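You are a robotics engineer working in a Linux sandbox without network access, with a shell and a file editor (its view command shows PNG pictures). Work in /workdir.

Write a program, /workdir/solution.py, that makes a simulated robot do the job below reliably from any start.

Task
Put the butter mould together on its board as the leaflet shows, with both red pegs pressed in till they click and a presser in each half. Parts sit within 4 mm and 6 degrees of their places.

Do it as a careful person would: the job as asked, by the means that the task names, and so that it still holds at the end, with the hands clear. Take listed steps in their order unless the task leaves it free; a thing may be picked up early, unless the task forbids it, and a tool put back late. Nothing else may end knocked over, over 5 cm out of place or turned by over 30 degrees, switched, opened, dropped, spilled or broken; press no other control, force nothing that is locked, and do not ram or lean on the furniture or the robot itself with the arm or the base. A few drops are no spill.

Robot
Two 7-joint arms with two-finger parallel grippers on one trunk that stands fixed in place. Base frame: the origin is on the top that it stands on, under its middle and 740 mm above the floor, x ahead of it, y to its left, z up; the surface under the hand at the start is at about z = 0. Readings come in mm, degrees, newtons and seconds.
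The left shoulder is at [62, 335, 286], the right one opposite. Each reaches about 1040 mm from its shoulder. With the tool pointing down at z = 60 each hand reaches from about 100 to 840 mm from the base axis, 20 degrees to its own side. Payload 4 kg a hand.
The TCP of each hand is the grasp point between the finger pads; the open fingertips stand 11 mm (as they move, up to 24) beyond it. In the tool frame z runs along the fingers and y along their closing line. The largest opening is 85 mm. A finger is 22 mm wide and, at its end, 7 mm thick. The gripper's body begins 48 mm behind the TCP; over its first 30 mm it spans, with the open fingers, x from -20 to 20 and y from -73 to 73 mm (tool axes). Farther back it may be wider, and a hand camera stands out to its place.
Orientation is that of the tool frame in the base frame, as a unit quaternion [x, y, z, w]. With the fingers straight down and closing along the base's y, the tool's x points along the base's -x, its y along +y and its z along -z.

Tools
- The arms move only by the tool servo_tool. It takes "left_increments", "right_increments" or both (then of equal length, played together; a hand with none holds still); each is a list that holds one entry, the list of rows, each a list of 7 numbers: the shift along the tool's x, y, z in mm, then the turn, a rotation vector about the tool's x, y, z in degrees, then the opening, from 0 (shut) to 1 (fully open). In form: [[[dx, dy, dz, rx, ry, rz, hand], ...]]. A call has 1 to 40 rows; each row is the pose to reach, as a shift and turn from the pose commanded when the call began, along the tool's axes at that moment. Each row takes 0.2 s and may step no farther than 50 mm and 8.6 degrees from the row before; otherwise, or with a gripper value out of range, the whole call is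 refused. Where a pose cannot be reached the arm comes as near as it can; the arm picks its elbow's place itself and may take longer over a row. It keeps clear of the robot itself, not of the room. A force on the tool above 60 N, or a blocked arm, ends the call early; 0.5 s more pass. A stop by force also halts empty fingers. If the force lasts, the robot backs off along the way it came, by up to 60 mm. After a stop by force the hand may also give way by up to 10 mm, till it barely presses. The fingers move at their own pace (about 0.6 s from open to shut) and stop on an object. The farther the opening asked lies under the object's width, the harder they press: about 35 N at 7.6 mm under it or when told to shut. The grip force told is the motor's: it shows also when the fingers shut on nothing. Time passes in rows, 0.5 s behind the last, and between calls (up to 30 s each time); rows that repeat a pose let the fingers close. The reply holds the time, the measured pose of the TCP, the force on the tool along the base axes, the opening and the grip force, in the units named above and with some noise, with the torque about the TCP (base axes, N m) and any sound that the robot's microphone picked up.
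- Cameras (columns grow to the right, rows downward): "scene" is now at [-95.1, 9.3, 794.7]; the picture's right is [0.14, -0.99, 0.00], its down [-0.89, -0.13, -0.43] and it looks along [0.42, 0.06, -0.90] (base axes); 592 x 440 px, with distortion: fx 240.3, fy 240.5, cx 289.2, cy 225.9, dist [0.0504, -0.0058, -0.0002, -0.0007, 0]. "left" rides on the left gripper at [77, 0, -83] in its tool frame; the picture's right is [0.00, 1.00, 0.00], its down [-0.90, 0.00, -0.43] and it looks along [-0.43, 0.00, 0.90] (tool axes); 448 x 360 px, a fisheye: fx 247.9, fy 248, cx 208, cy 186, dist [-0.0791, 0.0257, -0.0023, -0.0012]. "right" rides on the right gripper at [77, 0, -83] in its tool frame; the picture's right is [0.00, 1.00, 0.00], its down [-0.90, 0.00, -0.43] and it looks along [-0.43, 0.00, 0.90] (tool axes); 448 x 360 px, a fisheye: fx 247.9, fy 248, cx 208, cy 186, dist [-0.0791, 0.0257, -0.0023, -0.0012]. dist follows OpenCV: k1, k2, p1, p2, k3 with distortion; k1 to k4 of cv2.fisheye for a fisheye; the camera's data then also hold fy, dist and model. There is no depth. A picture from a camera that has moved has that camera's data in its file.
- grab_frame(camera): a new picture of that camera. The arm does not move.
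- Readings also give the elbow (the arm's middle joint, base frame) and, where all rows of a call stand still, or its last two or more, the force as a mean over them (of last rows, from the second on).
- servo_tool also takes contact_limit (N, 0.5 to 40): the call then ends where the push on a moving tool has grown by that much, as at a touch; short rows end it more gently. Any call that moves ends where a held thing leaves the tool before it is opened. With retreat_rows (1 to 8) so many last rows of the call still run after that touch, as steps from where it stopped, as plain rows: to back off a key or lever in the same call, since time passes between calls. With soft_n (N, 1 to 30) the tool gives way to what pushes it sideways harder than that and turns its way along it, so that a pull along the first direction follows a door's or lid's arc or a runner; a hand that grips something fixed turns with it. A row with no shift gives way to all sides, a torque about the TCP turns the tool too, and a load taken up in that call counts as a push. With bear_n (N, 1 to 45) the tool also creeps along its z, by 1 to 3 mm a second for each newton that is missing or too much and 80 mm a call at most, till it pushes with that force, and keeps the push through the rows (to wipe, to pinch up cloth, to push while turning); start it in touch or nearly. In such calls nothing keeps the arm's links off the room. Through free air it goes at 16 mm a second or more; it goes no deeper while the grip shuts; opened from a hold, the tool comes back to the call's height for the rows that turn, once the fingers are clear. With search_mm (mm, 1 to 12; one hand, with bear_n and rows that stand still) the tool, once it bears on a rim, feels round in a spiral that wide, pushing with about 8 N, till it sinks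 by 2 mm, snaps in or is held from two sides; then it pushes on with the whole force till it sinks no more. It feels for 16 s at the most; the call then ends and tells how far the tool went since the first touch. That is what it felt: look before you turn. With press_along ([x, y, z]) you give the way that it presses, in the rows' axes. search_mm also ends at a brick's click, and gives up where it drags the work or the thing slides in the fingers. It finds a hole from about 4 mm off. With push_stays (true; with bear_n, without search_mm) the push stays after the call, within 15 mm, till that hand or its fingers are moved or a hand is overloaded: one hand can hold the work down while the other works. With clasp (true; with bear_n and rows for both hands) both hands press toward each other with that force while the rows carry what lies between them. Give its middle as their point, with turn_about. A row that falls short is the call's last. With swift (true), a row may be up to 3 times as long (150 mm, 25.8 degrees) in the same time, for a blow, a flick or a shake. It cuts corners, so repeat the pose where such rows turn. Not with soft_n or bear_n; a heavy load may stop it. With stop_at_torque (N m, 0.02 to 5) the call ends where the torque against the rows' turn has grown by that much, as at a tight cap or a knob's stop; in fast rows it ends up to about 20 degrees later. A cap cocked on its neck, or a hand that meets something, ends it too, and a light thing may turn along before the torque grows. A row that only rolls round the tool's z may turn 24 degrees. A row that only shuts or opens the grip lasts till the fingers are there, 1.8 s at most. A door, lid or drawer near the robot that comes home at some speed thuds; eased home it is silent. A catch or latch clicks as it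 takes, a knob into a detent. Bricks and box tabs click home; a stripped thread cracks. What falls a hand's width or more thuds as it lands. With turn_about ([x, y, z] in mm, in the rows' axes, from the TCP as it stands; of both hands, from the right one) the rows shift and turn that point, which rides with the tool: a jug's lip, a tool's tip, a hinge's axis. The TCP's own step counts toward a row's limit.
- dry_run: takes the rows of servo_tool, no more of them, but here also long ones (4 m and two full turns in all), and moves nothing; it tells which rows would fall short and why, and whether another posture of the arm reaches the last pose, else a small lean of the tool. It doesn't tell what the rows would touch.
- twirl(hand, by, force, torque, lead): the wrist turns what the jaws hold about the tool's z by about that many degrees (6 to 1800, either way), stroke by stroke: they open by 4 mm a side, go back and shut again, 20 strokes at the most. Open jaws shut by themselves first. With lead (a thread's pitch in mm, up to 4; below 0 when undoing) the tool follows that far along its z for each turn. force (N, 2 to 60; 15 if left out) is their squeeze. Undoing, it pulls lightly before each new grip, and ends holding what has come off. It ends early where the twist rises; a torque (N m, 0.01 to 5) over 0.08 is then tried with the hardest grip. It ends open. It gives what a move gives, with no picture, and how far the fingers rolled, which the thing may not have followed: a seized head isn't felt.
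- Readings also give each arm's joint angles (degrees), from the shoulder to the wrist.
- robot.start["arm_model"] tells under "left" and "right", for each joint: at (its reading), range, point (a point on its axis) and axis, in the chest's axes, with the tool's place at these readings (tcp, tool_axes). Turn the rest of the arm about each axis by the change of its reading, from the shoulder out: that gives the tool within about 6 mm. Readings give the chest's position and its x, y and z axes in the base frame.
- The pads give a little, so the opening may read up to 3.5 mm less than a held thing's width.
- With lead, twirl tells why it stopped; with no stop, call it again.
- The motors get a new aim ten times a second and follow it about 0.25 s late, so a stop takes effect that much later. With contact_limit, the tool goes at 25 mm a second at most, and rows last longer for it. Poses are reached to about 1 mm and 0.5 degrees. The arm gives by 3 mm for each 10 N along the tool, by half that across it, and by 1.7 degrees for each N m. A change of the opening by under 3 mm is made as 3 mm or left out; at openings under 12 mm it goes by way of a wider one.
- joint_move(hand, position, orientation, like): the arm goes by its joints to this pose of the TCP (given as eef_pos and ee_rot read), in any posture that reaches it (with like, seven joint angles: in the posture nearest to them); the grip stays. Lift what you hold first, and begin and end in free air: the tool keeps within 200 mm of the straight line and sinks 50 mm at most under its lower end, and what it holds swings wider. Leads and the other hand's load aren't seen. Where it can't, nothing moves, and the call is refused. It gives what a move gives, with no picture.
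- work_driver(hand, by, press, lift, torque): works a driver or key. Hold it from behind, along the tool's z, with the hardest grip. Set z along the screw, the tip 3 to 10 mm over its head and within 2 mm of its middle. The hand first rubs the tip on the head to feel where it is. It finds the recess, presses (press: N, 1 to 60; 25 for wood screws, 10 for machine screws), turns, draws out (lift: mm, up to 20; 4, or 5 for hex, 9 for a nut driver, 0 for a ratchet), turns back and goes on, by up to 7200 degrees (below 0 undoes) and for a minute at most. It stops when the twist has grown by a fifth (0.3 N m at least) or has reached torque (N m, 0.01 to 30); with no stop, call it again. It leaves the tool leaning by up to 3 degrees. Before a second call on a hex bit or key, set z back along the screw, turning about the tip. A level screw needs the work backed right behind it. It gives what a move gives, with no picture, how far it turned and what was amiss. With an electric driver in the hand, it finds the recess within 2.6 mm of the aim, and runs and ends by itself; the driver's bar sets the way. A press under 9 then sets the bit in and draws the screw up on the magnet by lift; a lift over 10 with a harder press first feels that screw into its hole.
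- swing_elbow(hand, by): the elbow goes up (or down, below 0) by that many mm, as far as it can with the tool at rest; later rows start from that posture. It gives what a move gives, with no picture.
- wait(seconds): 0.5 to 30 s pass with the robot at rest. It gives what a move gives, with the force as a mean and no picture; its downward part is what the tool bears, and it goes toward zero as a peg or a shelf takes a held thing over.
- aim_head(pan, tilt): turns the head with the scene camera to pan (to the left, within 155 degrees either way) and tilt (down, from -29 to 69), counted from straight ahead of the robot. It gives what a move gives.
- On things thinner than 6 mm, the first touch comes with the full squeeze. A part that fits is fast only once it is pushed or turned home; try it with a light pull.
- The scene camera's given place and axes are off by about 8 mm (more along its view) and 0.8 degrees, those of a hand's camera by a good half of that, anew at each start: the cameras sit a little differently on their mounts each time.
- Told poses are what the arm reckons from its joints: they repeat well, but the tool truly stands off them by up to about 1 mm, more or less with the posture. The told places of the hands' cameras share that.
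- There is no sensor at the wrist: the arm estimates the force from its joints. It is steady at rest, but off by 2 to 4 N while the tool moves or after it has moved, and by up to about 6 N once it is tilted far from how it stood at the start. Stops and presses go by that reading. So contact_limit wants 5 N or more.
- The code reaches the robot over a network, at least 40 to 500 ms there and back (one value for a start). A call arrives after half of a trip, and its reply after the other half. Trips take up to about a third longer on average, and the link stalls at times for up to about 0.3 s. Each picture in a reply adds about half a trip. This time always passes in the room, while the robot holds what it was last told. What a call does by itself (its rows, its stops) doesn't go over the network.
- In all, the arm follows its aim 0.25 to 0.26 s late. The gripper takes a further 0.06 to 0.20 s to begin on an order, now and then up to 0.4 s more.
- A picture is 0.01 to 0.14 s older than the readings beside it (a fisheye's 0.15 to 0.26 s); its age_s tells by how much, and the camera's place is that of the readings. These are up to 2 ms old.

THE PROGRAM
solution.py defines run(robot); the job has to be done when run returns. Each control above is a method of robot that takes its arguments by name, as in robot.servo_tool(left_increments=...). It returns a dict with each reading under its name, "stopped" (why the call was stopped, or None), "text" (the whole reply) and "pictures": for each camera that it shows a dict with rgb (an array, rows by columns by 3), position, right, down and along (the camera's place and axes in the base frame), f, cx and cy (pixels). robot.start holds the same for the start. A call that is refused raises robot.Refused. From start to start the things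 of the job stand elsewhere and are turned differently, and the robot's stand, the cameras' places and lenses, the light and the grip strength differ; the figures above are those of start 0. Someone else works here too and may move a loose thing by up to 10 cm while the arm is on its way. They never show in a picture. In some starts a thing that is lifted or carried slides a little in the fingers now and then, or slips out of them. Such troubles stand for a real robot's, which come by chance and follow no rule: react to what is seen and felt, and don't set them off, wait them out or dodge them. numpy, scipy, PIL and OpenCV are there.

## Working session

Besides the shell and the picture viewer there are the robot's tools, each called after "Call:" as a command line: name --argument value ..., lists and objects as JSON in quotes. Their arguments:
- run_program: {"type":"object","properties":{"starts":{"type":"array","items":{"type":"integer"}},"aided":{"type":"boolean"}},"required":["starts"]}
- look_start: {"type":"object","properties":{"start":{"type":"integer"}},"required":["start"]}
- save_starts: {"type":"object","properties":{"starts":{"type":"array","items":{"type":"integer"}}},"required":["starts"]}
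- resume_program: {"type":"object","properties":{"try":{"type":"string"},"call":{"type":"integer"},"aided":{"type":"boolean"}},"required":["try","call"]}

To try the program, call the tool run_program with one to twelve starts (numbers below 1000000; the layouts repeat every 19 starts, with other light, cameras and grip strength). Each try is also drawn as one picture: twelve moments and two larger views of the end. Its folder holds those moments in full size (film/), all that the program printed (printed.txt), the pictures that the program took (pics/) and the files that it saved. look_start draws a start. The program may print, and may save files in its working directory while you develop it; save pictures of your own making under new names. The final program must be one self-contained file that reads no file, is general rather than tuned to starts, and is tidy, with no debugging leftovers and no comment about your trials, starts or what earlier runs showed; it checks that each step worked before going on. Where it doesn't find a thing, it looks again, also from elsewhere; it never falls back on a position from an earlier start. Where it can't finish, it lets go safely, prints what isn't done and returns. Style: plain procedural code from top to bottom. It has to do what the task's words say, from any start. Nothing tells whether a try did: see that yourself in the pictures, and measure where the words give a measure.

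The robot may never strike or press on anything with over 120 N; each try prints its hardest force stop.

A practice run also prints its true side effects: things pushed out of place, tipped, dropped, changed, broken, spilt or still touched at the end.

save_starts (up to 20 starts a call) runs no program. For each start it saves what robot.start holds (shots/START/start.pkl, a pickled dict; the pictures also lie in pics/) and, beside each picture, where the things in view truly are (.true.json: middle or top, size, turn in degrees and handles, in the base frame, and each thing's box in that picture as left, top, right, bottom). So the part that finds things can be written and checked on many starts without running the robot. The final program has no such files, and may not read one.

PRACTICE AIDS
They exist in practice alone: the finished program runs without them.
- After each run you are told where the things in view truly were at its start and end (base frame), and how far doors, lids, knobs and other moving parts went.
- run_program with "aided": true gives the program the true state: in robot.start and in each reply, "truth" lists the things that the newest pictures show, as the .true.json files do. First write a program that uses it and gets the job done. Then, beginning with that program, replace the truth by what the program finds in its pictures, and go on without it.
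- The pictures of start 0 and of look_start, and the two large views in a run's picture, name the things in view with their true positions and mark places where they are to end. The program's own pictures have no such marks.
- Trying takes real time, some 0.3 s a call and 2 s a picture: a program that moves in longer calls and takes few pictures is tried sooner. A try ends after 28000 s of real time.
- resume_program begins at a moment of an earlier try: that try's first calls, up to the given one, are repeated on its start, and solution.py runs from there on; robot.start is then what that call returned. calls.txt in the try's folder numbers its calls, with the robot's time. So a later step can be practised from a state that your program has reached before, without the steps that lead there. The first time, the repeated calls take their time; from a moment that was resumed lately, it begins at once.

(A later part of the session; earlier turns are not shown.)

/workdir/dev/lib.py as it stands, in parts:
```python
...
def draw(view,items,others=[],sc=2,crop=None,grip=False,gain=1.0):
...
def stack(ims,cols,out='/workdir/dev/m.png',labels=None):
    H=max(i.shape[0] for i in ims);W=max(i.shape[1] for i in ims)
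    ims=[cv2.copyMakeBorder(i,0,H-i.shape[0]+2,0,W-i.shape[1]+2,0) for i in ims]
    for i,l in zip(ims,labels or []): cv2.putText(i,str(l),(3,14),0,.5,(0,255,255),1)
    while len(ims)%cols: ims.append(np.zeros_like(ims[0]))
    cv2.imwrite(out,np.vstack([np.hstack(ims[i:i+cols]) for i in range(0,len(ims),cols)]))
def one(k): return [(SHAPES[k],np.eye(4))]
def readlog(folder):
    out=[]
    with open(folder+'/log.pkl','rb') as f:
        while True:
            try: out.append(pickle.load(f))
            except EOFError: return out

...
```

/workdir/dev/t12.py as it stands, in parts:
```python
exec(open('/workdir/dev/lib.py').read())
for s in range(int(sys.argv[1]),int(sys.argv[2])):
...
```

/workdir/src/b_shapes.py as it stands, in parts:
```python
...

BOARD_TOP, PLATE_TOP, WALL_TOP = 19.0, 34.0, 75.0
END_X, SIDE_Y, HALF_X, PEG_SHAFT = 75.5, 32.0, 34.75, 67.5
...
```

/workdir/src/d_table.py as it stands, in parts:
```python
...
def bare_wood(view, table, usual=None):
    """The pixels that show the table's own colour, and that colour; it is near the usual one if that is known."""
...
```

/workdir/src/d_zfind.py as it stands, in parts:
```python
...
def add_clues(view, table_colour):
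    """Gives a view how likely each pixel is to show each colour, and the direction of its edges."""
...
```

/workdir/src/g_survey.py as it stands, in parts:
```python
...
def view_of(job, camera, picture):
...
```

Call:
run_program --starts '[2]' --aided true

```text
start 2: the program ran to its end; ended at 334 s after 185 calls; force stops 0; side effects: none; picture: runs/008_start2/film.png
truly, at the start (base frame, mm): mould board middle [177.0, 97.0, 14.0], turned -83.0 degrees; carved plate middle [343.0, -4.0, 8.0], turned -141.0 degrees; long side board middle [144.0, -167.0, 36.0], turned -104.0 degrees; thick end board middle [348.0, 407.0, 28.0], turned -6.0 degrees; butter presser middle [338.0, -246.0, 34.0], turned -162.0 degrees; long side board middle [194.0, -179.0, 36.0], turned -104.0 degrees; thick end board middle [366.0, 298.0, 28.0], turned 66.0 degrees; butter presser middle [305.0, -514.0, 34.0], turned 26.0 degrees; thin divider middle [93.0, -154.0, 28.0], turned -104.0 degrees; locking peg middle [216.0, -396.0, 50.0], turned -69.0 degrees; locking peg middle [262.0, -378.0, 50.0], turned -69.0 degrees; leaflet middle [600.0, 20.0, 133.0], turned -89.0 degrees; cream crock middle [570.0, -420.0, 59.0], turned -90.0 degrees; peg block middle [239.0, -387.0, 23.0], turned -69.0 degrees; draining rack middle [144.0, -167.0, 10.0], turned -104.0 degrees
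truly, at the end (base frame, mm): mould board middle [177.0, 97.0, 14.0], turned -83.0 degrees; carved plate middle [177.0, 97.0, 28.0], turned -83.0 degrees; long side board middle [208.0, 100.0, 48.0], turned 97.0 degrees; thick end board middle [348.0, 407.0, 28.0], turned -6.0 degrees; butter presser middle [338.0, -246.0, 34.0], turned -162.0 degrees; long side board middle [144.0, 93.0, 48.0], turned -83.0 degrees; thick end board middle [185.0, 22.0, 48.0], turned 7.0 degrees; butter presser middle [305.0, -514.0, 34.0], turned 26.0 degrees; thin divider middle [93.0, -154.0, 28.0], turned -104.0 degrees; locking peg middle [216.0, -396.0, 50.0], turned -69.0 degrees; locking peg middle [262.0, -378.0, 50.0], turned -69.0 degrees; draining rack middle [143.0, -167.0, 10.0], turned -104.0 degrees; peg block middle [239.0, -387.0, 23.0], turned -69.0 degrees; cream crock middle [570.0, -420.0, 59.0], turned -90.0 degrees; leaflet middle [600.0, 20.0, 133.0], turned -89.0 degrees
end: the end isn't seen in its seat
```

```bash
cd /workdir && cat runs/008_start2/trace.txt | cut -c1-260; wc -l src/*
```

```text
[5] pic 0 right survey/visit_station/look
[8] pic 1 right survey/visit_station/look
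[11] pic 2 right survey/visit_station/look
[11] find_mount (array([-4.1,  4.2,  4.4, -0.8, -0.1, -0.1]), np.int64(155)) (1.2s)
[14] pic 3 left survey/visit_station/look
[17] joint_move left {'hand': 'left'} STOP: None pos [369.2 412.6 175.4] F [-0.9  0.   0.5] w 85.1 []
[18] pic 4 left survey/visit_station/look
[21] pic 5 left survey/visit_station/look
[21] find_mount (array([ 0.3,  1. , -2. , -0.2,  0. ,  0.2]), np.int64(534)) (1.5s)
[24] pic 6 right survey/visit_station/look
[25] dry: right hand would fall short: row 16 (row 16: joint 6, 7 at its end (1 is at the shoulder); short by 1.0 mm and 4.0 degrees; another posture of the arm reaches the last pose)
[26] joint_move right {'hand': 'right'} STOP: None pos [ 320.3 -399.9  280.1] F [-0.8  0.2 -0.1] w 85.1 []
[27] joint_move right {'hand': 'right'} STOP: None pos [ 320.5 -399.9  279.8] F [ 0.4 -0.4  0.2] w 85.1 []
[28] joint_move right {'hand': 'right'} STOP: None pos [ 320.4 -400.4  280.3] F [-1.   0.8 -0.1] w 85.1 []
[29] joint_move right {'hand': 'right'} STOP: None pos [ 320.3 -399.9  280.2] F [-1.   0.6  0.4] w 85.1 []
[31] pic 7 right survey/visit_station/look
[34] pic 8 right survey/visit_station/look
[35] dry: right hand would fall short: row 16 (row 16: the arm would meet the robot's body; short by 0.0 mm and 82.0 degrees; another posture of the arm reaches the last pose)
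[36] joint_move right {'hand': 'right'} STOP: None pos [-66.3 144.5 278.7] F [-1.2 -0.1  0.9] w 85.1 []
[37] joint_move right {'hand': 'right'} STOP: None pos [-66.4 144.  278.8] F [-1.4 -0.2  0.4] w 85.1 []
[38] joint_move right {'hand': 'right'} STOP: None pos [-66.7 143.4 279.4] F [-1.  -1.  -0.6] w 85.1 []
[39] joint_move right {'hand': 'right'} STOP: None pos [-67.  143.1 280.3] F [-1.1 -0.7 -1.4] w 85.1 []
[41] pic 9 right survey/visit_station/look
[42] dry: right hand would fall short: row 23 (row 23: joint 6, 7 at its end (1 is at the shoulder); short by 26.0 mm and 189.0 degrees; another posture of the arm reaches the last pose)
[43] joint_move right {'hand': 'right'} STOP: None pos [118.1 134.6 278.5] F [-1.6  0.1 -0.3] w 85.1 []
[44] joint_move right {'hand': 'right'} STOP: None pos [297.3  45.  278.5] F [-1.1  0.   0.1] w 85.1 []
[45] joint_move right {'hand': 'right'} STOP: None pos [ 413.4 -105.6  279.3] F [0.1 1.2 1.5] w 85.1 []
[46] joint_move right {'hand': 'right'} STOP: None pos [ 450.5 -283.3  281.4] F [-0.6  0.8 -1.2] w 85.1 []
[47] joint_move right {'hand': 'right'} STOP: None pos [ 408.9 -448.6  282.2] F [-0.3  1.6 -0.5] w 85.1 []
[48] joint_move right {'hand': 'right'} STOP: None pos [ 305.5 -569.8  283. ] F [ 1.3  1.3 -0.7] w 85.1 []
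[49] joint_move right {'hand': 'right'} STOP: None pos [ 169.9 -628.6  283.1] F [-0.6  0.7 -0.1] w 85.1 []
[50] joint_move right {'hand': 'right'} STOP: None pos [  33.8 -622.5  282.4] F [ 0.  -0.6  0. ] w 85.1 []
[51] joint_move right {'hand': 'right'} STOP: None pos [ -74.9 -563.4  279.9] F [ 0.  -1.2 -0.6] w 85.1 []
[53] pic 10 right survey/visit_station/look
[54] dry: right hand would fall short: row 16 (row 16: joint 6, 7 at its end (1 is at the shoulder); short by 1.0 mm and 4.0 degrees; another posture of the arm reaches the last pose)
[55] joint_move right {'hand': 'right'} STOP: None pos [ -74.8 -564.5  279.6] F [-1.5  0.1 -0.1] w 85.1 []
[56] joint_move right {'hand': 'right'} STOP: None pos [ -74.6 -564.4  279.8] F [-1.2 -1.  -1.4] w 85.1 []
[57] joint_move right {'hand': 'right'} STOP: None pos [ -74.8 -564.4  279.6] F [-0.2 -1.1 -1.2] w 85.1 []
[58] joint_move right {'hand': 'right'} STOP: None pos [ -74.8 -563.9  280. ] F [-0.4  0.6  0.5] w 85.1 []
[60] pic 11 right survey/visit_station/look
[63] joint_move right {'hand': 'right'} STOP: None pos [484.3 -84.8 280.5] F [-0.6 -1.3 -1.1] w 85.1 []
[64] pic 12 right survey/visit_station/look
[68] joint_move right {'hand': 'right'} STOP: None pos [484.  -84.7 280.4] F [-1.3  2.4 -1.2] w 85.1 []
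[69] pic 13 right survey/visit_station/look
[69] survey peg[ 272. -419.    6.   -0.    0.] peg[ 218. -390.    6.   -0.    0.] side[ 145. -166.    7.   76.    0.] block[ 242. -381.   -0.  113.    0.] side[ 195. -178.    5.   76.    1.] divider[  96. -154.    8.   76.    0.] plate[342.  -3.  -1.  39.   1.
[69] plan_for plate right tilt 14 cost 36 [] (0.4s)
[72] pic 14 right fill/take/look
[72] relocate plate True [340.1  -5.5  -3.7  38.9   0.9] q[0.75] (0.1s)
[75] pic 15 right fill/take/look
[75] relocate plate True [340.   -6.1  -5.4  38.9   0.7] q[0.91] (0.1s)
[79] pic 16 right outer/look_at_load/look
[79] look_at_load w50.4 [  3.5   0.7  28.1  21.3  -0.  178.5] q[0.9] (1.0s)
[85] pic 17 right outer/look_at_load/look
[85] look_at_load w50.4 [  3.4   0.6  28.2  21.   -0.3 178.5] q[0.72] (1.3s)
[85] relocate board True [176.6  93.   -4.9  97.1   0.5] q[0.91] (0.1s)
[85]    off [ 2.4 -0.9 84.  -0.2 -0.2 -0.1]
[87] pic 18 right outer/look_at_load/look
[87] look_at_load w50.4 [  3.4   0.7  28.1  21.1   0.1 178.5] q[0.77] (0.9s)
[87] relocate board True [176.7  93.8  -4.5  97.2   0.2] q[0.8] (0.1s)
[87]    off [-0.8 -0.  13.3 -0.2 -0.1 -0.2]
[89] pic 19 right outer/look_at_load/look
[89] look_at_load w50.4 [  3.4   0.7  28.   21.3   0.1 178.5] q[0.81] (0.9s)
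[89] relocate board True [176.7  93.8  -4.   97.2   0.2] q[0.79] (0.1s)
[89]    off [-0.7  0.5 16.6  0.2 -0.   0.1]
[90] servo_tool right {'contact_limit': 7.0} STOP: stopped in row 9 (right hand): the force on the tool changed by as much as was asked; the commanded pose now lies on the row's line, as far along as the tool got pos [175.7  97.4  42.7] F [-0.8  2.2  2.3] w 50
[90] set_in over -0.2 (4.7s)
[93] pic 20 right run/fill/look
[93] relocate board True [176.6  93.7  -4.4  97.2   0.2] q[0.86] (0.1s)
[93] check_seat plate True q[0.92] [2.1 0.5 0.6 0.2 1.6 0.2] (0.1s)
[93] plan_for side left tilt 0 cost 2 [] (0.1s)
[93] plan_for side left tilt 0 cost 2 [] (0.1s)
[98] pic 21 left fill/take/look
[98] relocate side True [ 143.6 -166.     7.9   76.3    0.3] q[0.76] (0.1s)
[101] pic 22 left fill/take/look
[101] relocate side True [ 143.7 -166.7    8.7   76.2    0.3] q[0.79] (0.1s)
[105] pic 23 left outer/look_at_load/look
[105] look_at_load w12.0 [ 18.5   0.3  50.7  -0.6   0.  179.8] q[0.74] (1.1s)
[110] joint_move left {'hand': 'left'} STOP: None pos [211.4  79.5 180.9] F [ 0. -2.  0.] w 12.0 []
[111] pic 24 left outer/look_at_load/look
[111] look_at_load w12.0 [ 18.5   0.3  50.6   0.1   0.2 179.9] q[0.61, 0.55, 0.4, 0.55, 0.53] (1.2s)
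[111] relocate board True [176.3  97.3   1.4  97.    0.3] q[0.96] (0.1s)
[111]    off [ 3.3  0.7 72.6 -0.3 -0.4 -0.1]
[113] pic 25 left outer/look_at_load/look
[113] look_at_load w12.0 [ 18.6   0.3  51.   -1.4   0.4 180. ] q[0.7, 0.53, 0.47, 0.7, 0.5] (1.5s)
[113] relocate board True [176.   97.6   2.1  97.    0.3] q[0.92] (0.1s)
[113]    off [ 0.2 -0.3 12.9 -0.2  0.8 -0.2]
[115] pic 26 left outer/look_at_load/look
[115] look_at_load w12.0 [ 17.9   0.3  50.7   0.3   0.2 180. ] q[0.69, 0.66, 0.5, 0.45, 0.53] (1.4s)
[115] relocate board True [176.2  97.6   1.4  97.1   0.5] q[0.88] (0.1s)
[115]    off [ 1.5  0.1  2.5  0.1 -0.8  0.2]
[117] pic 27 left outer/look_at_load/look
[117] look_at_load w12.0 [ 17.9   0.3  50.8   0.5   0.1 180. ] q[0.68, 0.62, 0.43, 0.54, 0.55] (1.3s)
[117] relocate board True [176.2  97.5   1.7  97.    0.2] q[0.88] (0.1s)
[117]    off [-0.1  0.5 20.6  0.2 -0.4 -0.2]
[118] servo_tool left {'contact_limit': 7.0} STOP: stopped in row 11 (left hand): the force on the tool changed by as much as was asked; the commanded pose now lies on the row's line, as far along as the tool got pos [209.9  83.3  71.3] F [-0.4 -1.8  0.5] w 12
[118] set_in over -0.4 (5.9s)
[121] pic 28 left run/fill/look
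[121] relocate board True [176.2  97.4   1.3  97.    0.1] q[0.93] (0.1s)
[121] check_seat side True q[0.67] [ 0.5 -0.5  0.5  0.  -0.8  0.3] (0.1s)
[121] plan_for side left tilt 0 cost 9 [] (0.1s)
[124] joint_move right {'hand': 'right'} STOP: None pos [ 277.2 -431.6  299.8] F [-0.7  0.3 -0.2] w 63.3 []
[127] pic 29 left fill/take/look
[127] relocate side True [ 194.4 -177.4    6.9   76.4    0.9] q[0.86] (0.1s)
[130] pic 30 left fill/take/look
[130] relocate side True [ 194.2 -177.1    7.6   76.3    0.5] q[0.88] (0.1s)
[134] pic 31 left outer/look_at_load/look
[134] look_at_load w12.0 [-17.6  -0.3  49.4  -0.   -0.2   0. ] q[0.72] (1.0s)
[138] pic 32 left outer/look_at_load/look
[138] look_at_load w12.0 [-17.7  -0.3  49.7  -0.3   0.9   0. ] q[0.61, 0.61, 0.62, 0.61, 0.52] (1.3s)
[138] relocate board True [176.3  97.3   1.   97.    0.4] q[0.86] (0.1s)
[138]    off [ 0.8 -1.1 73.7  0.5 -1.1 -0.4]
[140] pic 33 left outer/look_at_load/look
[140] look_at_load w12.0 [-17.7  -0.3  49.6  -0.2   0.3   0. ] q[0.66, 0.64, 0.55, 0.44, 0.54] (1.2s)
[140] relocate board True [176.5  97.8   1.4  97.    0.5] q[0.89] (0.1s)
[140]    off [-0.2  0.4 13.8  0.1  0.5  0.2]
[142] pic 34 left outer/look_at_load/look
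[142] look_at_load w12.0 [-17.3  -0.4  49.5  -0.   -1.4   0.1] q[0.69, 0.58, 0.66, 0.58, 0.58] (1.4s)
[142] relocate board True [176.1  97.4   0.9  97.    0.5] q[0.83] (0.1s)
[142]    off [-2.1  0.2  2.  -0.2  1.4  0.1]
[144] pic 35 left outer/look_at_load/look
[144] look_at_load w12.0 [-17.6  -0.3  49.5   0.    0.1   0.1] q[0.65, 0.53, 0.65, 0.5, 0.56] (1.2s)
[144] relocate board True [176.3  97.6   1.   97.1   0.4] q[0.87] (0.1s)
[144]    off [ 1.2 -0.1 20.7  0.1 -1.2  0.2]
[145] servo_tool left {'contact_limit': 7.0} STOP: stopped in row 4 (left hand): the force on the tool changed by as much as was asked; the commanded pose now lies on the row's line, as far along as the tool got pos [146.9  76.3  84.5] F [-0.3  0.   0.9] w 12.
[146] servo_tool left {'contact_limit': 12.0} STOP: stopped in row 4 (left hand): the force on the tool changed by as much as was asked; the commanded pose now lies on the row's line, as far along as the tool got pos [146.9  77.   84.2] F [ 0.4 -0.5  0.2] w 12
[146] set_in over 14.9 (6.9s)
[150] pic 36 left outer/look_at_load/look
[150] look_at_load w12.0 [-17.1  -0.3  49.7  -0.1  -0.6   0.2] q[0.65, 0.68, 0.49, 0.54, 0.65] (1.2s)
[150] relocate board True [176.6  97.2   0.8  97.    0.4] q[0.89] (0.1s)
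[150]    off [-1.6 -0.3 73.3  0.   1.  -0.2]
[152] pic 37 left outer/look_at_load/look
[152] look_at_load w12.0 [-17.5  -0.4  49.7   0.1   1.2   0.1] q[0.66, 0.62, 0.67, 0.55, 0.67] (1.6s)
[152] relocate board True [176.2  97.4   1.   97.    0.4] q[0.85] (0.1s)
[152]    off [ 2.2 -0.1 14.3 -0.3 -1.9  0.1]
[154] pic 38 left outer/look_at_load/look
[154] look_at_load w12.0 [-16.8  -0.4  49.    0.    0.   -0. ] q[0.64, 0.43, 0.5, 0.54, 0.45] (1.5s)
[154] relocate board True [176.4  97.5   1.   97.1   0.3] q[0.85] (0.1s)
[154]    off [-1.7 -0.1  2.6  0.   1.   0.3]
[156] pic 39 left outer/look_at_load/look
[156] look_at_load w12.0 [-16.8  -0.3  49.    0.1   0.2  -0. ] q[0.68, 0.54, 0.68, 0.48, 0.57] (1.1s)
[156] relocate board True [176.1  97.6   1.4  97.    0.5] q[0.85] (0.1s)
[156]    off [ 0.  -0.6 20.5 -0.   0.2 -0.1]
[157] servo_tool left {'contact_limit': 7.0} STOP: stopped in row 10 (left hand): the force on the tool changed by as much as was asked; the commanded pose now lies on the row's line, as far along as the tool got pos [146.2  77.   70.1] F [-0.5  1.2  2.1] w 12
[157] set_in over 0.9 (4.6s)
[160] pic 40 left run/fill/look
[160] relocate board True [176.6  97.5   1.1  96.9   0.4] q[0.82] (0.1s)
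[160] check_seat side True q[0.69] [-0.1  0.3  1.3  0.2  0.7 -0. ] (0.1s)
[160] plan_for end left tilt 0 cost 0 [] (0.0s)
[160] plan_for end left tilt 0 cost 0 [] (0.1s)
[163] pic 41 left fill/take/look
[163] relocate end True [365.  298.7  -1.1  66.2   0.2] q[0.84] (0.1s)
[166] pic 42 left fill/take/look
[166] relocate end True [365.1 298.8   0.1  66.2   0.4] q[0.83] (0.1s)
[170] pic 43 left outer/look_at_load/look
[170] look_at_load w22.1 [-0.2 -0.6 52.3  0.7 -0.2  0. ] q[0.86] (1.0s)
[174] joint_move left {'hand': 'left'} STOP: None pos [184.8  21.5 183.1] F [-0.6 -1.7  0.4] w 22.1 []
[175] pic 44 left outer/look_at_load/look
[175] look_at_load w22.1 [-0.4 -0.6 52.7  0.6  0.1  0.1] q[0.85] (1.1s)
[175] relocate board True [176.2  97.3   1.3  96.9   0.2] q[0.82] (0.1s)
[175]    off [ 0.2 -0.4 31.9  0.1 -0.3 -0.3]
[177] pic 45 left outer/look_at_load/look
[177] look_at_load w22.1 [-0.5 -0.5 52.7  0.6  0.   0.1] q[0.79] (0.9s)
[177] relocate board True [176.2  97.5   1.3  97.2   0. ] q[0.84] (0.1s)
[177]    off [ 0.2  0.6 13.8  0.1 -0.3  0.1]
[179] pic 46 left outer/look_at_load/look
[179] look_at_load w22.1 [-0.5 -0.6 52.7  0.5  0.1  0.1] q[0.84] (0.9s)
[179] relocate board True [176.3  97.5   1.2  97.1   0. ] q[0.85] (0.1s)
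[179]    off [ 0.1 -0.1 63.7  0.2  0.1  0.1]
[180] servo_tool left {'contact_limit': 7.0} STOP: stopped in row 25 (left hand): the force on the tool changed by as much as was asked; the commanded pose now lies on the row's line, as far along as the tool got pos [185.5  22.3  72.5] F [ 0.6 -1.5  1.6] w 22
[180] set_in over -0.4 (9.0s)
[183] pic 47 left run/fill/look
[183] relocate board True [176.1  97.7   1.1  97.    0.2] q[0.82] (0.1s)
[183] check_seat end False q[0.64] [-2.9  0.2  2.6 -0.2  1.7 -0.3] (0.1s)
[183] PRINT end: the end isn't seen in its seat
[184] pic 48 left <module>/run/look
[185] pic 49 right <module>/run/look
   64 src/a_head.py
  153 src/b_shapes.py
  173 src/c_vision.py
   76 src/d_table.py
  142 src/d_zfind.py
  207 src/e_arms.py
  136 src/f_motion.py
  190 src/g_survey.py
   94 src/h_plan.py
  192 src/i_work.py
   18 src/z_run.py
 1445 total
```

```bash
cd /workdir && sed -i 's/BOARD_TOP, PLATE_TOP, WALL_TOP = 19.0, 34.0, 75.0/BOARD_TOP, PLATE_TOP, WALL_TOP = 20.0, 35.0, 76.0/' src/b_shapes.py && cat >> dev/lib.py <<'E'
def replay(e):
    import copy
    job=copy.deepcopy(e['state']); job['robot']=None
    v=view_of(job,e['camera'],e['picture']); v['rgb']=np.asarray(e['picture']['rgb'])
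    if 'table' in job: add_clues(v,bare_wood(v,job['table'],job['wood'].get(e['camera']))[1])
    return job,v
def items_of(job):
    it=[(one(t['kind']),t['pose']) for t in job['things']]
    return it+[(one(t['kind']),job['tool'][h]@t['in_hand']) for h,t in job['held'].items() if t]
E
cat > dev/show.py <<'E'
exec(open('/workdir/dev/lib.py').read())
# show.py run mode cols scale pics...   mode: r raw, o overlay, g overlay+gripper
L=readlog(glob.glob(f'/workdir/runs/{sys.argv[1]}*')[0]); mode=sys.argv[2]; ims=[]; sc=float(sys.argv[4])
for i in sys.argv[5:]:
    job,v=replay(L[int(i)])
    ims.append(draw(v,[] if mode=='r' else items_of(job),sc=sc,grip=mode=='g',gain=1.15))
stack(ims,int(sys.argv[3]),labels=sys.argv[5:])
E
python3 dev/show.py 008_start2 g 3 1.5 0 1 2 19 26 34
```

```text
(no output)
```

View /workdir/dev/m.png

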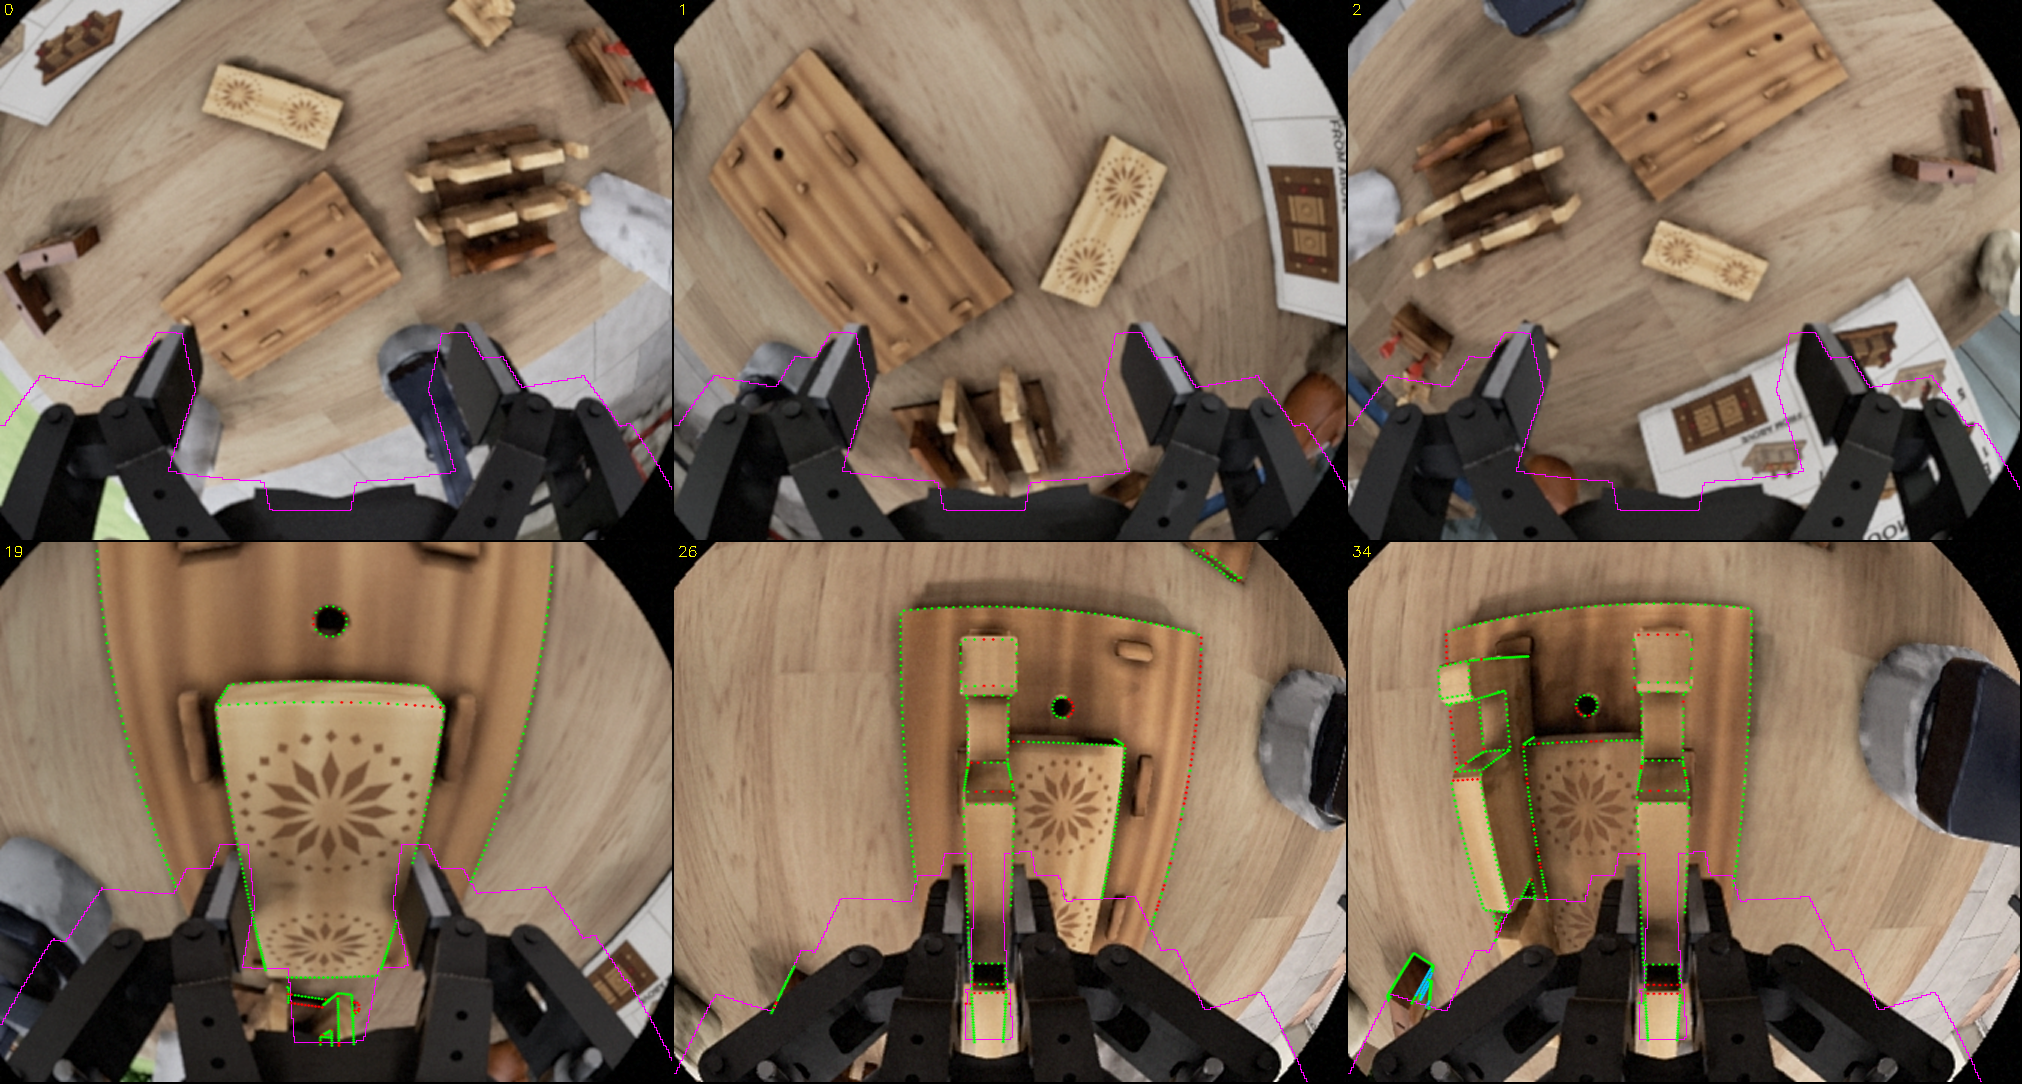

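```bash
cd /workdir && ls && wc -l src/*.py dev/*.py && cat src/a_head.py src/b_shapes.py
```

```text
dev
pics
runs
shots
solution.py
src
start0
    64 src/a_head.py
   153 src/b_shapes.py
   173 src/c_vision.py
    76 src/d_table.py
   142 src/d_zfind.py
   207 src/e_arms.py
   136 src/f_motion.py
   190 src/g_survey.py
    94 src/h_plan.py
   192 src/i_work.py
    18 src/z_run.py
    28 dev/base.py
    52 dev/cal0.py
    35 dev/cam.py
    24 dev/collect.py
    66 dev/dbg.py
     4 dev/dump.py
    15 dev/k0.py
    54 dev/kin.py
    72 dev/lib.py
    16 dev/m1.py
    13 dev/m2.py
    12 dev/m3.py
     9 dev/m4.py
    26 dev/meas.py
    14 dev/mont.py
    19 dev/ov.py
     7 dev/show.py
    21 dev/t1.py
    11 dev/t10.py
    24 dev/t11.py
    12 dev/t12.py
    37 dev/t2.py
    33 dev/t3.py
    10 dev/t4.py
    22 dev/t5.py
    36 dev/t6.py
    20 dev/t7.py
    23 dev/t8.py
    20 dev/t9.py
  2180 total
"""Puts the butter mould together on its board, in the leaflet's order.

Every part is found by fitting the edges of its shape to the cameras' pictures: before it is taken,
while it is held, over its place and after it is let go. Lengths are mm, angles degrees, and a pose
is a 4 x 4 matrix in the base frame.
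"""
import cv2
import numpy as np
from scipy.optimize import least_squares
from scipy.spatial import cKDTree
from scipy.spatial.transform import Rotation

HANDS = ("left", "right")
X, Y, Z = np.eye(3)
OPEN = 85.0  # the gripper's largest opening
SAFE_HEIGHT = 125.0  # over everything on the table but the leaflet


# ---------------------------------------------------------------- poses

def pose(position=(0, 0, 0), rotation=np.eye(3)):
    T = np.eye(4)
    T[:3, :3], T[:3, 3] = rotation, position
    return T


def turn(axis, degrees):
    return pose(rotation=Rotation.from_rotvec(np.asarray(axis, float) * degrees, degrees=True).as_matrix())


def flat(x, y, z=0.0, yaw=0.0):
    return pose((x, y, z)) @ turn(Z, yaw)


def inv(T):
    return pose(-T[:3, :3].T @ T[:3, 3], T[:3, :3].T)


def apply(T, points):
    return np.asarray(points, float) @ T[:3, :3].T + T[:3, 3]


def twist(T):
    """The shift and the rotation vector of a pose, as six numbers."""
    return np.r_[T[:3, 3], Rotation.from_matrix(T[:3, :3]).as_rotvec(degrees=True)]


def untwist(six):
    return pose(six[:3]) @ turn(six[3:6], 1.0)


def gap(A, B):
    """The distance and the angle between two poses."""
    six = twist(inv(A) @ B)
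    return np.linalg.norm(six[:3]), np.linalg.norm(six[3:])


def yaw_of(T):
    return np.degrees(np.arctan2(T[1, 0], T[0, 0]))


def unit(v):
    return v / (np.linalg.norm(v, axis=-1, keepdims=True) + 1e-12)


# ---------------------------------------------------------------- shapes
# An edge is (from, to, normal of one face, normal of the other, is a crease). A solid is a box
# (low corner, high corner) or an upright cylinder (x, y, radius, bottom, top).

def slab_edges(profile, half):
    """A profile in x and z (anticlockwise), drawn out along y."""
    corners = [np.array([x, 0.0, z]) for x, z in profile]
    normals = [unit(np.cross(b - a, Y)) * -1 for a, b in zip(corners, corners[1:] + corners[:1])]
    edges = []
    for i, a in enumerate(corners):
        b = corners[(i + 1) % len(corners)]
        edges.append((a - half * Y, a + half * Y, normals[i - 1], normals[i], True))
        edges += [(a + s * half * Y, b + s * half * Y, normals[i], s * Y, True) for s in (-1, 1)]
    return edges


def box_edges(length, width, bottom, top):
    h = length / 2
    return slab_edges([(-h, bottom), (h, bottom), (h, top), (-h, top)], width / 2)


def turned_edges(profile, x=0.0, sides=24):
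    """A profile in radius and z (the solid on its left), turned about an upright axis."""
    angles = np.arange(sides + 1) * 2 * np.pi / sides
    spokes = np.column_stack([np.cos(angles), np.sin(angles), 0 * angles])
    middles = unit(spokes[:-1] + spokes[1:])
    steps = np.diff(np.array(profile, float), axis=0)
    edges = []
    for k in range(sides):
        normals = [[unit(dz * middles[j] - dr * Z) for dr, dz in steps] for j in (k - 1, k)]
        ring = [[x * X + r * spokes[j] + z * Z for r, z in profile] for j in (k, k + 1)]
        for i, (dr, dz) in enumerate(steps):
            if abs(dz) > 3:
                edges.append((ring[0][i], ring[0][i + 1], normals[0][i], normals[1][i], False))
            if i and normals[1][i - 1] @ normals[1][i] < 0.95:
                edges.append((ring[0][i], ring[1][i], normals[1][i - 1], normals[1][i], True))
    return edges


def hole_edges(x, radius, z):
    return turned_edges([(radius + 1, z), (radius, z), (radius - 1, z - 1)], x, 16)


def notched(length, height, notches, depth, bevel):
    """The profile of a board with notches (middle, width) in its lower edge, and its boxes in x and z."""
    profile, boxes, x = [(-length / 2, 0)], [(-length / 2, depth, length / 2, height)], -length / 2
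    for middle, width in notches:
        a, b = middle - width / 2, middle + width / 2
        profile += [(a - bevel, 0), (a, bevel), (a, depth), (b, depth), (b, bevel), (b + bevel, 0)]
        boxes.append((x, 0, a, depth + 1))
        x = b
    boxes.append((x, 0, length / 2, depth + 1))
    return profile + [(length / 2, 0), (length / 2, height), (-length / 2, height)], boxes


def shape(edges, boxes, cylinders=(), wood=None, step=2.0):
    """Points along the edges and on the faces, with the solids that hide them."""
    rows = []
    for a, b, n1, n2, crease in edges:
        count = max(1, int(np.linalg.norm(b - a) / step))
        rows += [np.r_[a + (b - a) * (k + 0.5) / count, unit(b - a), n1, n2, crease] for k in range(count)]
    rows = np.array(rows).reshape(-1, 13)
    boxes, cylinders = np.array(boxes, float).reshape(-1, 2, 3), np.array(cylinders, float).reshape(-1, 5)
    hulls = np.concatenate([boxes, np.array([[(x - r, y - r, z0), (x + r, y + r, z1)]
                                             for x, y, r, z0, z1 in cylinders]).reshape(-1, 2, 3)])
    low, high = hulls[:, 0].min(0), hulls[:, 1].max(0)
    tries = np.random.default_rng(0).uniform(low, high, (600, 3))
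    within = [((tries > a + 1) & (tries < b - 1)).all(1) for a, b in boxes] \
        + [(np.hypot(*(tries[:, :2] - (x, y)).T) < r - 1) & (tries[:, 2] > z0 + 1) & (tries[:, 2] < z1 - 1)
           for x, y, r, z0, z1 in cylinders]
    return dict(body=tries[np.any(within, axis=0)][:40], points=rows[:, :3], along=rows[:, 3:6], n1=rows[:, 6:9], n2=rows[:, 9:12], crease=rows[:, 12] > 0,
                boxes=boxes, cylinders=cylinders, hulls=hulls, low=low, high=high, middle=(low + high) / 2,
                radius=np.linalg.norm(high - low) / 2, wood=wood)


def block(length, width, bottom, top, x=0.0, y=0.0):
    return (x - length / 2, y - width / 2, bottom), (x + length / 2, y + width / 2, top)


def board_shape(length, thickness, height, notches, depth, wood, notches_up=False, extra=()):
    profile, boxes = notched(length, height, notches, depth, 2.3)
    if notches_up:
        profile = [(x, height - z) for x, z in profile[::-1]]
        boxes = [(x0, height - z1, x1, height - z0) for x0, z0, x1, z1 in boxes]
    return shape(slab_edges(profile, thickness / 2) + list(extra),
                 [((x0, -thickness / 2, z0), (x1, thickness / 2, z1)) for x0, z0, x1, z1 in boxes], wood=wood)


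BOARD_TOP, PLATE_TOP, WALL_TOP = 20.0, 35.0, 76.0
END_X, SIDE_Y, HALF_X, PEG_SHAFT = 75.5, 32.0, 34.75, 67.5
TABLE = np.array([850.0, 1250.0])
SLOTS = [(-SIDE_Y, 13.2), (SIDE_Y, 13.2)]
CLEATS = [block(32, 8, 18, 27, x, y) for x in (-40, 40) for y in (-43, 43)] \
    + [block(9, 18, 18, 27, x, y) for x in (-106, 106) for y in (-SIDE_Y, SIDE_Y)]
CROCK = [(0, 0), (42, 0), (57, 30), (58, 65), (47, 95), (0, 105)]
SHAPES = {
    "board": shape(box_edges(240, 140, 0, BOARD_TOP) + hole_edges(-END_X, 4.8, BOARD_TOP)
                   + hole_edges(END_X, 4.8, BOARD_TOP), [block(240, 140, 0, BOARD_TOP)] + CLEATS,
                   wood="pine", step=3.0),
    "plate": shape(box_edges(125, 51, 0, 15), [block(125, 51, 0, 15)], wood="light"),
    "side": board_shape(200, 12, 56, [(-END_X, 23.2), (0, 11.2), (END_X, 23.2)], 28, "light", notches_up=True),
    "end": board_shape(108, 22, 56, SLOTS, 28.5, "dark", extra=hole_edges(0, 6.3, 56)),
    "divider": board_shape(108, 10, 41, SLOTS, 13.5, "dark"),
    "peg": shape(turned_edges([(0, 0), (3, 0), (4, 2), (4, PEG_SHAFT), (7.5, PEG_SHAFT), (9, 69.3), (9, 85), (6, 88),
                               (0, 88)]),
                 [], [(0, 0, 4, 0, 70), (0, 0, 9, 68.5, 85), (0, 0, 6.5, 84, 88)], wood="red"),
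    "presser": shape(box_edges(57, 50, 0, 12)
                     + turned_edges([(7, 12), (7, 47.6), (12, 50.2), (12, 62.6), (7, 68), (0, 68)]),
                     [block(57, 50, 0, 12)], [(0, 0, 7, 11, 68), (0, 0, 12, 50.2, 62.6)], wood="light"),
    "rack": shape(box_edges(140, 156, 0, 8), [block(140, 156, 0, 8)]
                  + [block(40, 6, 7, 20, 0, y + s * 9.5) for y in (-52, 0, 52) for s in (-1, 1)], wood="brown", step=3.0),
    "crock": shape(turned_edges(CROCK), [], [(0, 0, 50, 0, 95), (0, 0, 59, 25, 75), (0, 0, 14, 90, 119)], wood="glaze"),
    "block": shape(box_edges(40, 90, 0, 46), [block(40, 90, 0, 46)], wood="brown"),
}


def finger_reach(width):
    """How far the fingertips stand beyond the TCP at this opening."""
    return 11.0 + 54.0 * (np.sqrt(1 - ((width / 2 - 5.1) / 57.15) ** 2) - 0.756)


def gripper_outline(width):
    """The gripper as its own camera sees it, a little too large."""
    tip, y = finger_reach(width), width / 2
    boxes = [((-34, -45, -150), (34, 45, -60))]
    for x, y0, y1, z0, z1 in ((12.5, y - 0.3, y + 9, tip - 39, tip + 1.5), (13, y + 3, y + 16, tip - 50, tip - 14),
                              (20, y + 1, y + 33, tip - 62, tip - 36), (21, min(y, 8), y + 36, -90, tip - 58)):
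        boxes += [((-x, y0, z0), (x, y1, z1)), ((-x, -y1, z0), (x, -y0, z1))]
    return shape([], boxes)


def ray_entries(form, T, origin, rays, shrink=0.0):
    """How far along each ray it first enters the shape; infinite where it misses."""
    o, d = apply(inv(T), origin), rays @ T[:3, :3]
    d = np.where(np.abs(d) < 1e-9, 1e-9, d)
    first = np.full(len(d), np.inf)
    to_middle = form["middle"] - o
    near = to_middle @ to_middle - (d @ to_middle) ** 2 < form["radius"] ** 2
    d, spans = d[near], []
    for low, high in form["boxes"]:
        a, b = (low + shrink - o) / d, (high - shrink - o) / d
        spans.append((np.minimum(a, b).max(1), np.maximum(a, b).min(1)))
    for x, y, radius, bottom, top in form["cylinders"]:
        c, flat_square = o[:2] - (x, y), (d[:, :2] ** 2).sum(1)
        middle = -(d[:, :2] @ c) / flat_square
        square = middle ** 2 - (c @ c - (radius - shrink) ** 2) / flat_square
        half = np.sign(square) * np.sqrt(np.abs(square))
        a, b = (bottom + shrink - o[2]) / d[:, 2], (top - shrink - o[2]) / d[:, 2]
        spans.append((np.maximum(middle - half, np.minimum(a, b)), np.minimum(middle + half, np.maximum(a, b))))
    first[near] = np.min([np.where((a < b) & (b > 0), a, np.inf) for a, b in spans], axis=0)
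    return first
```

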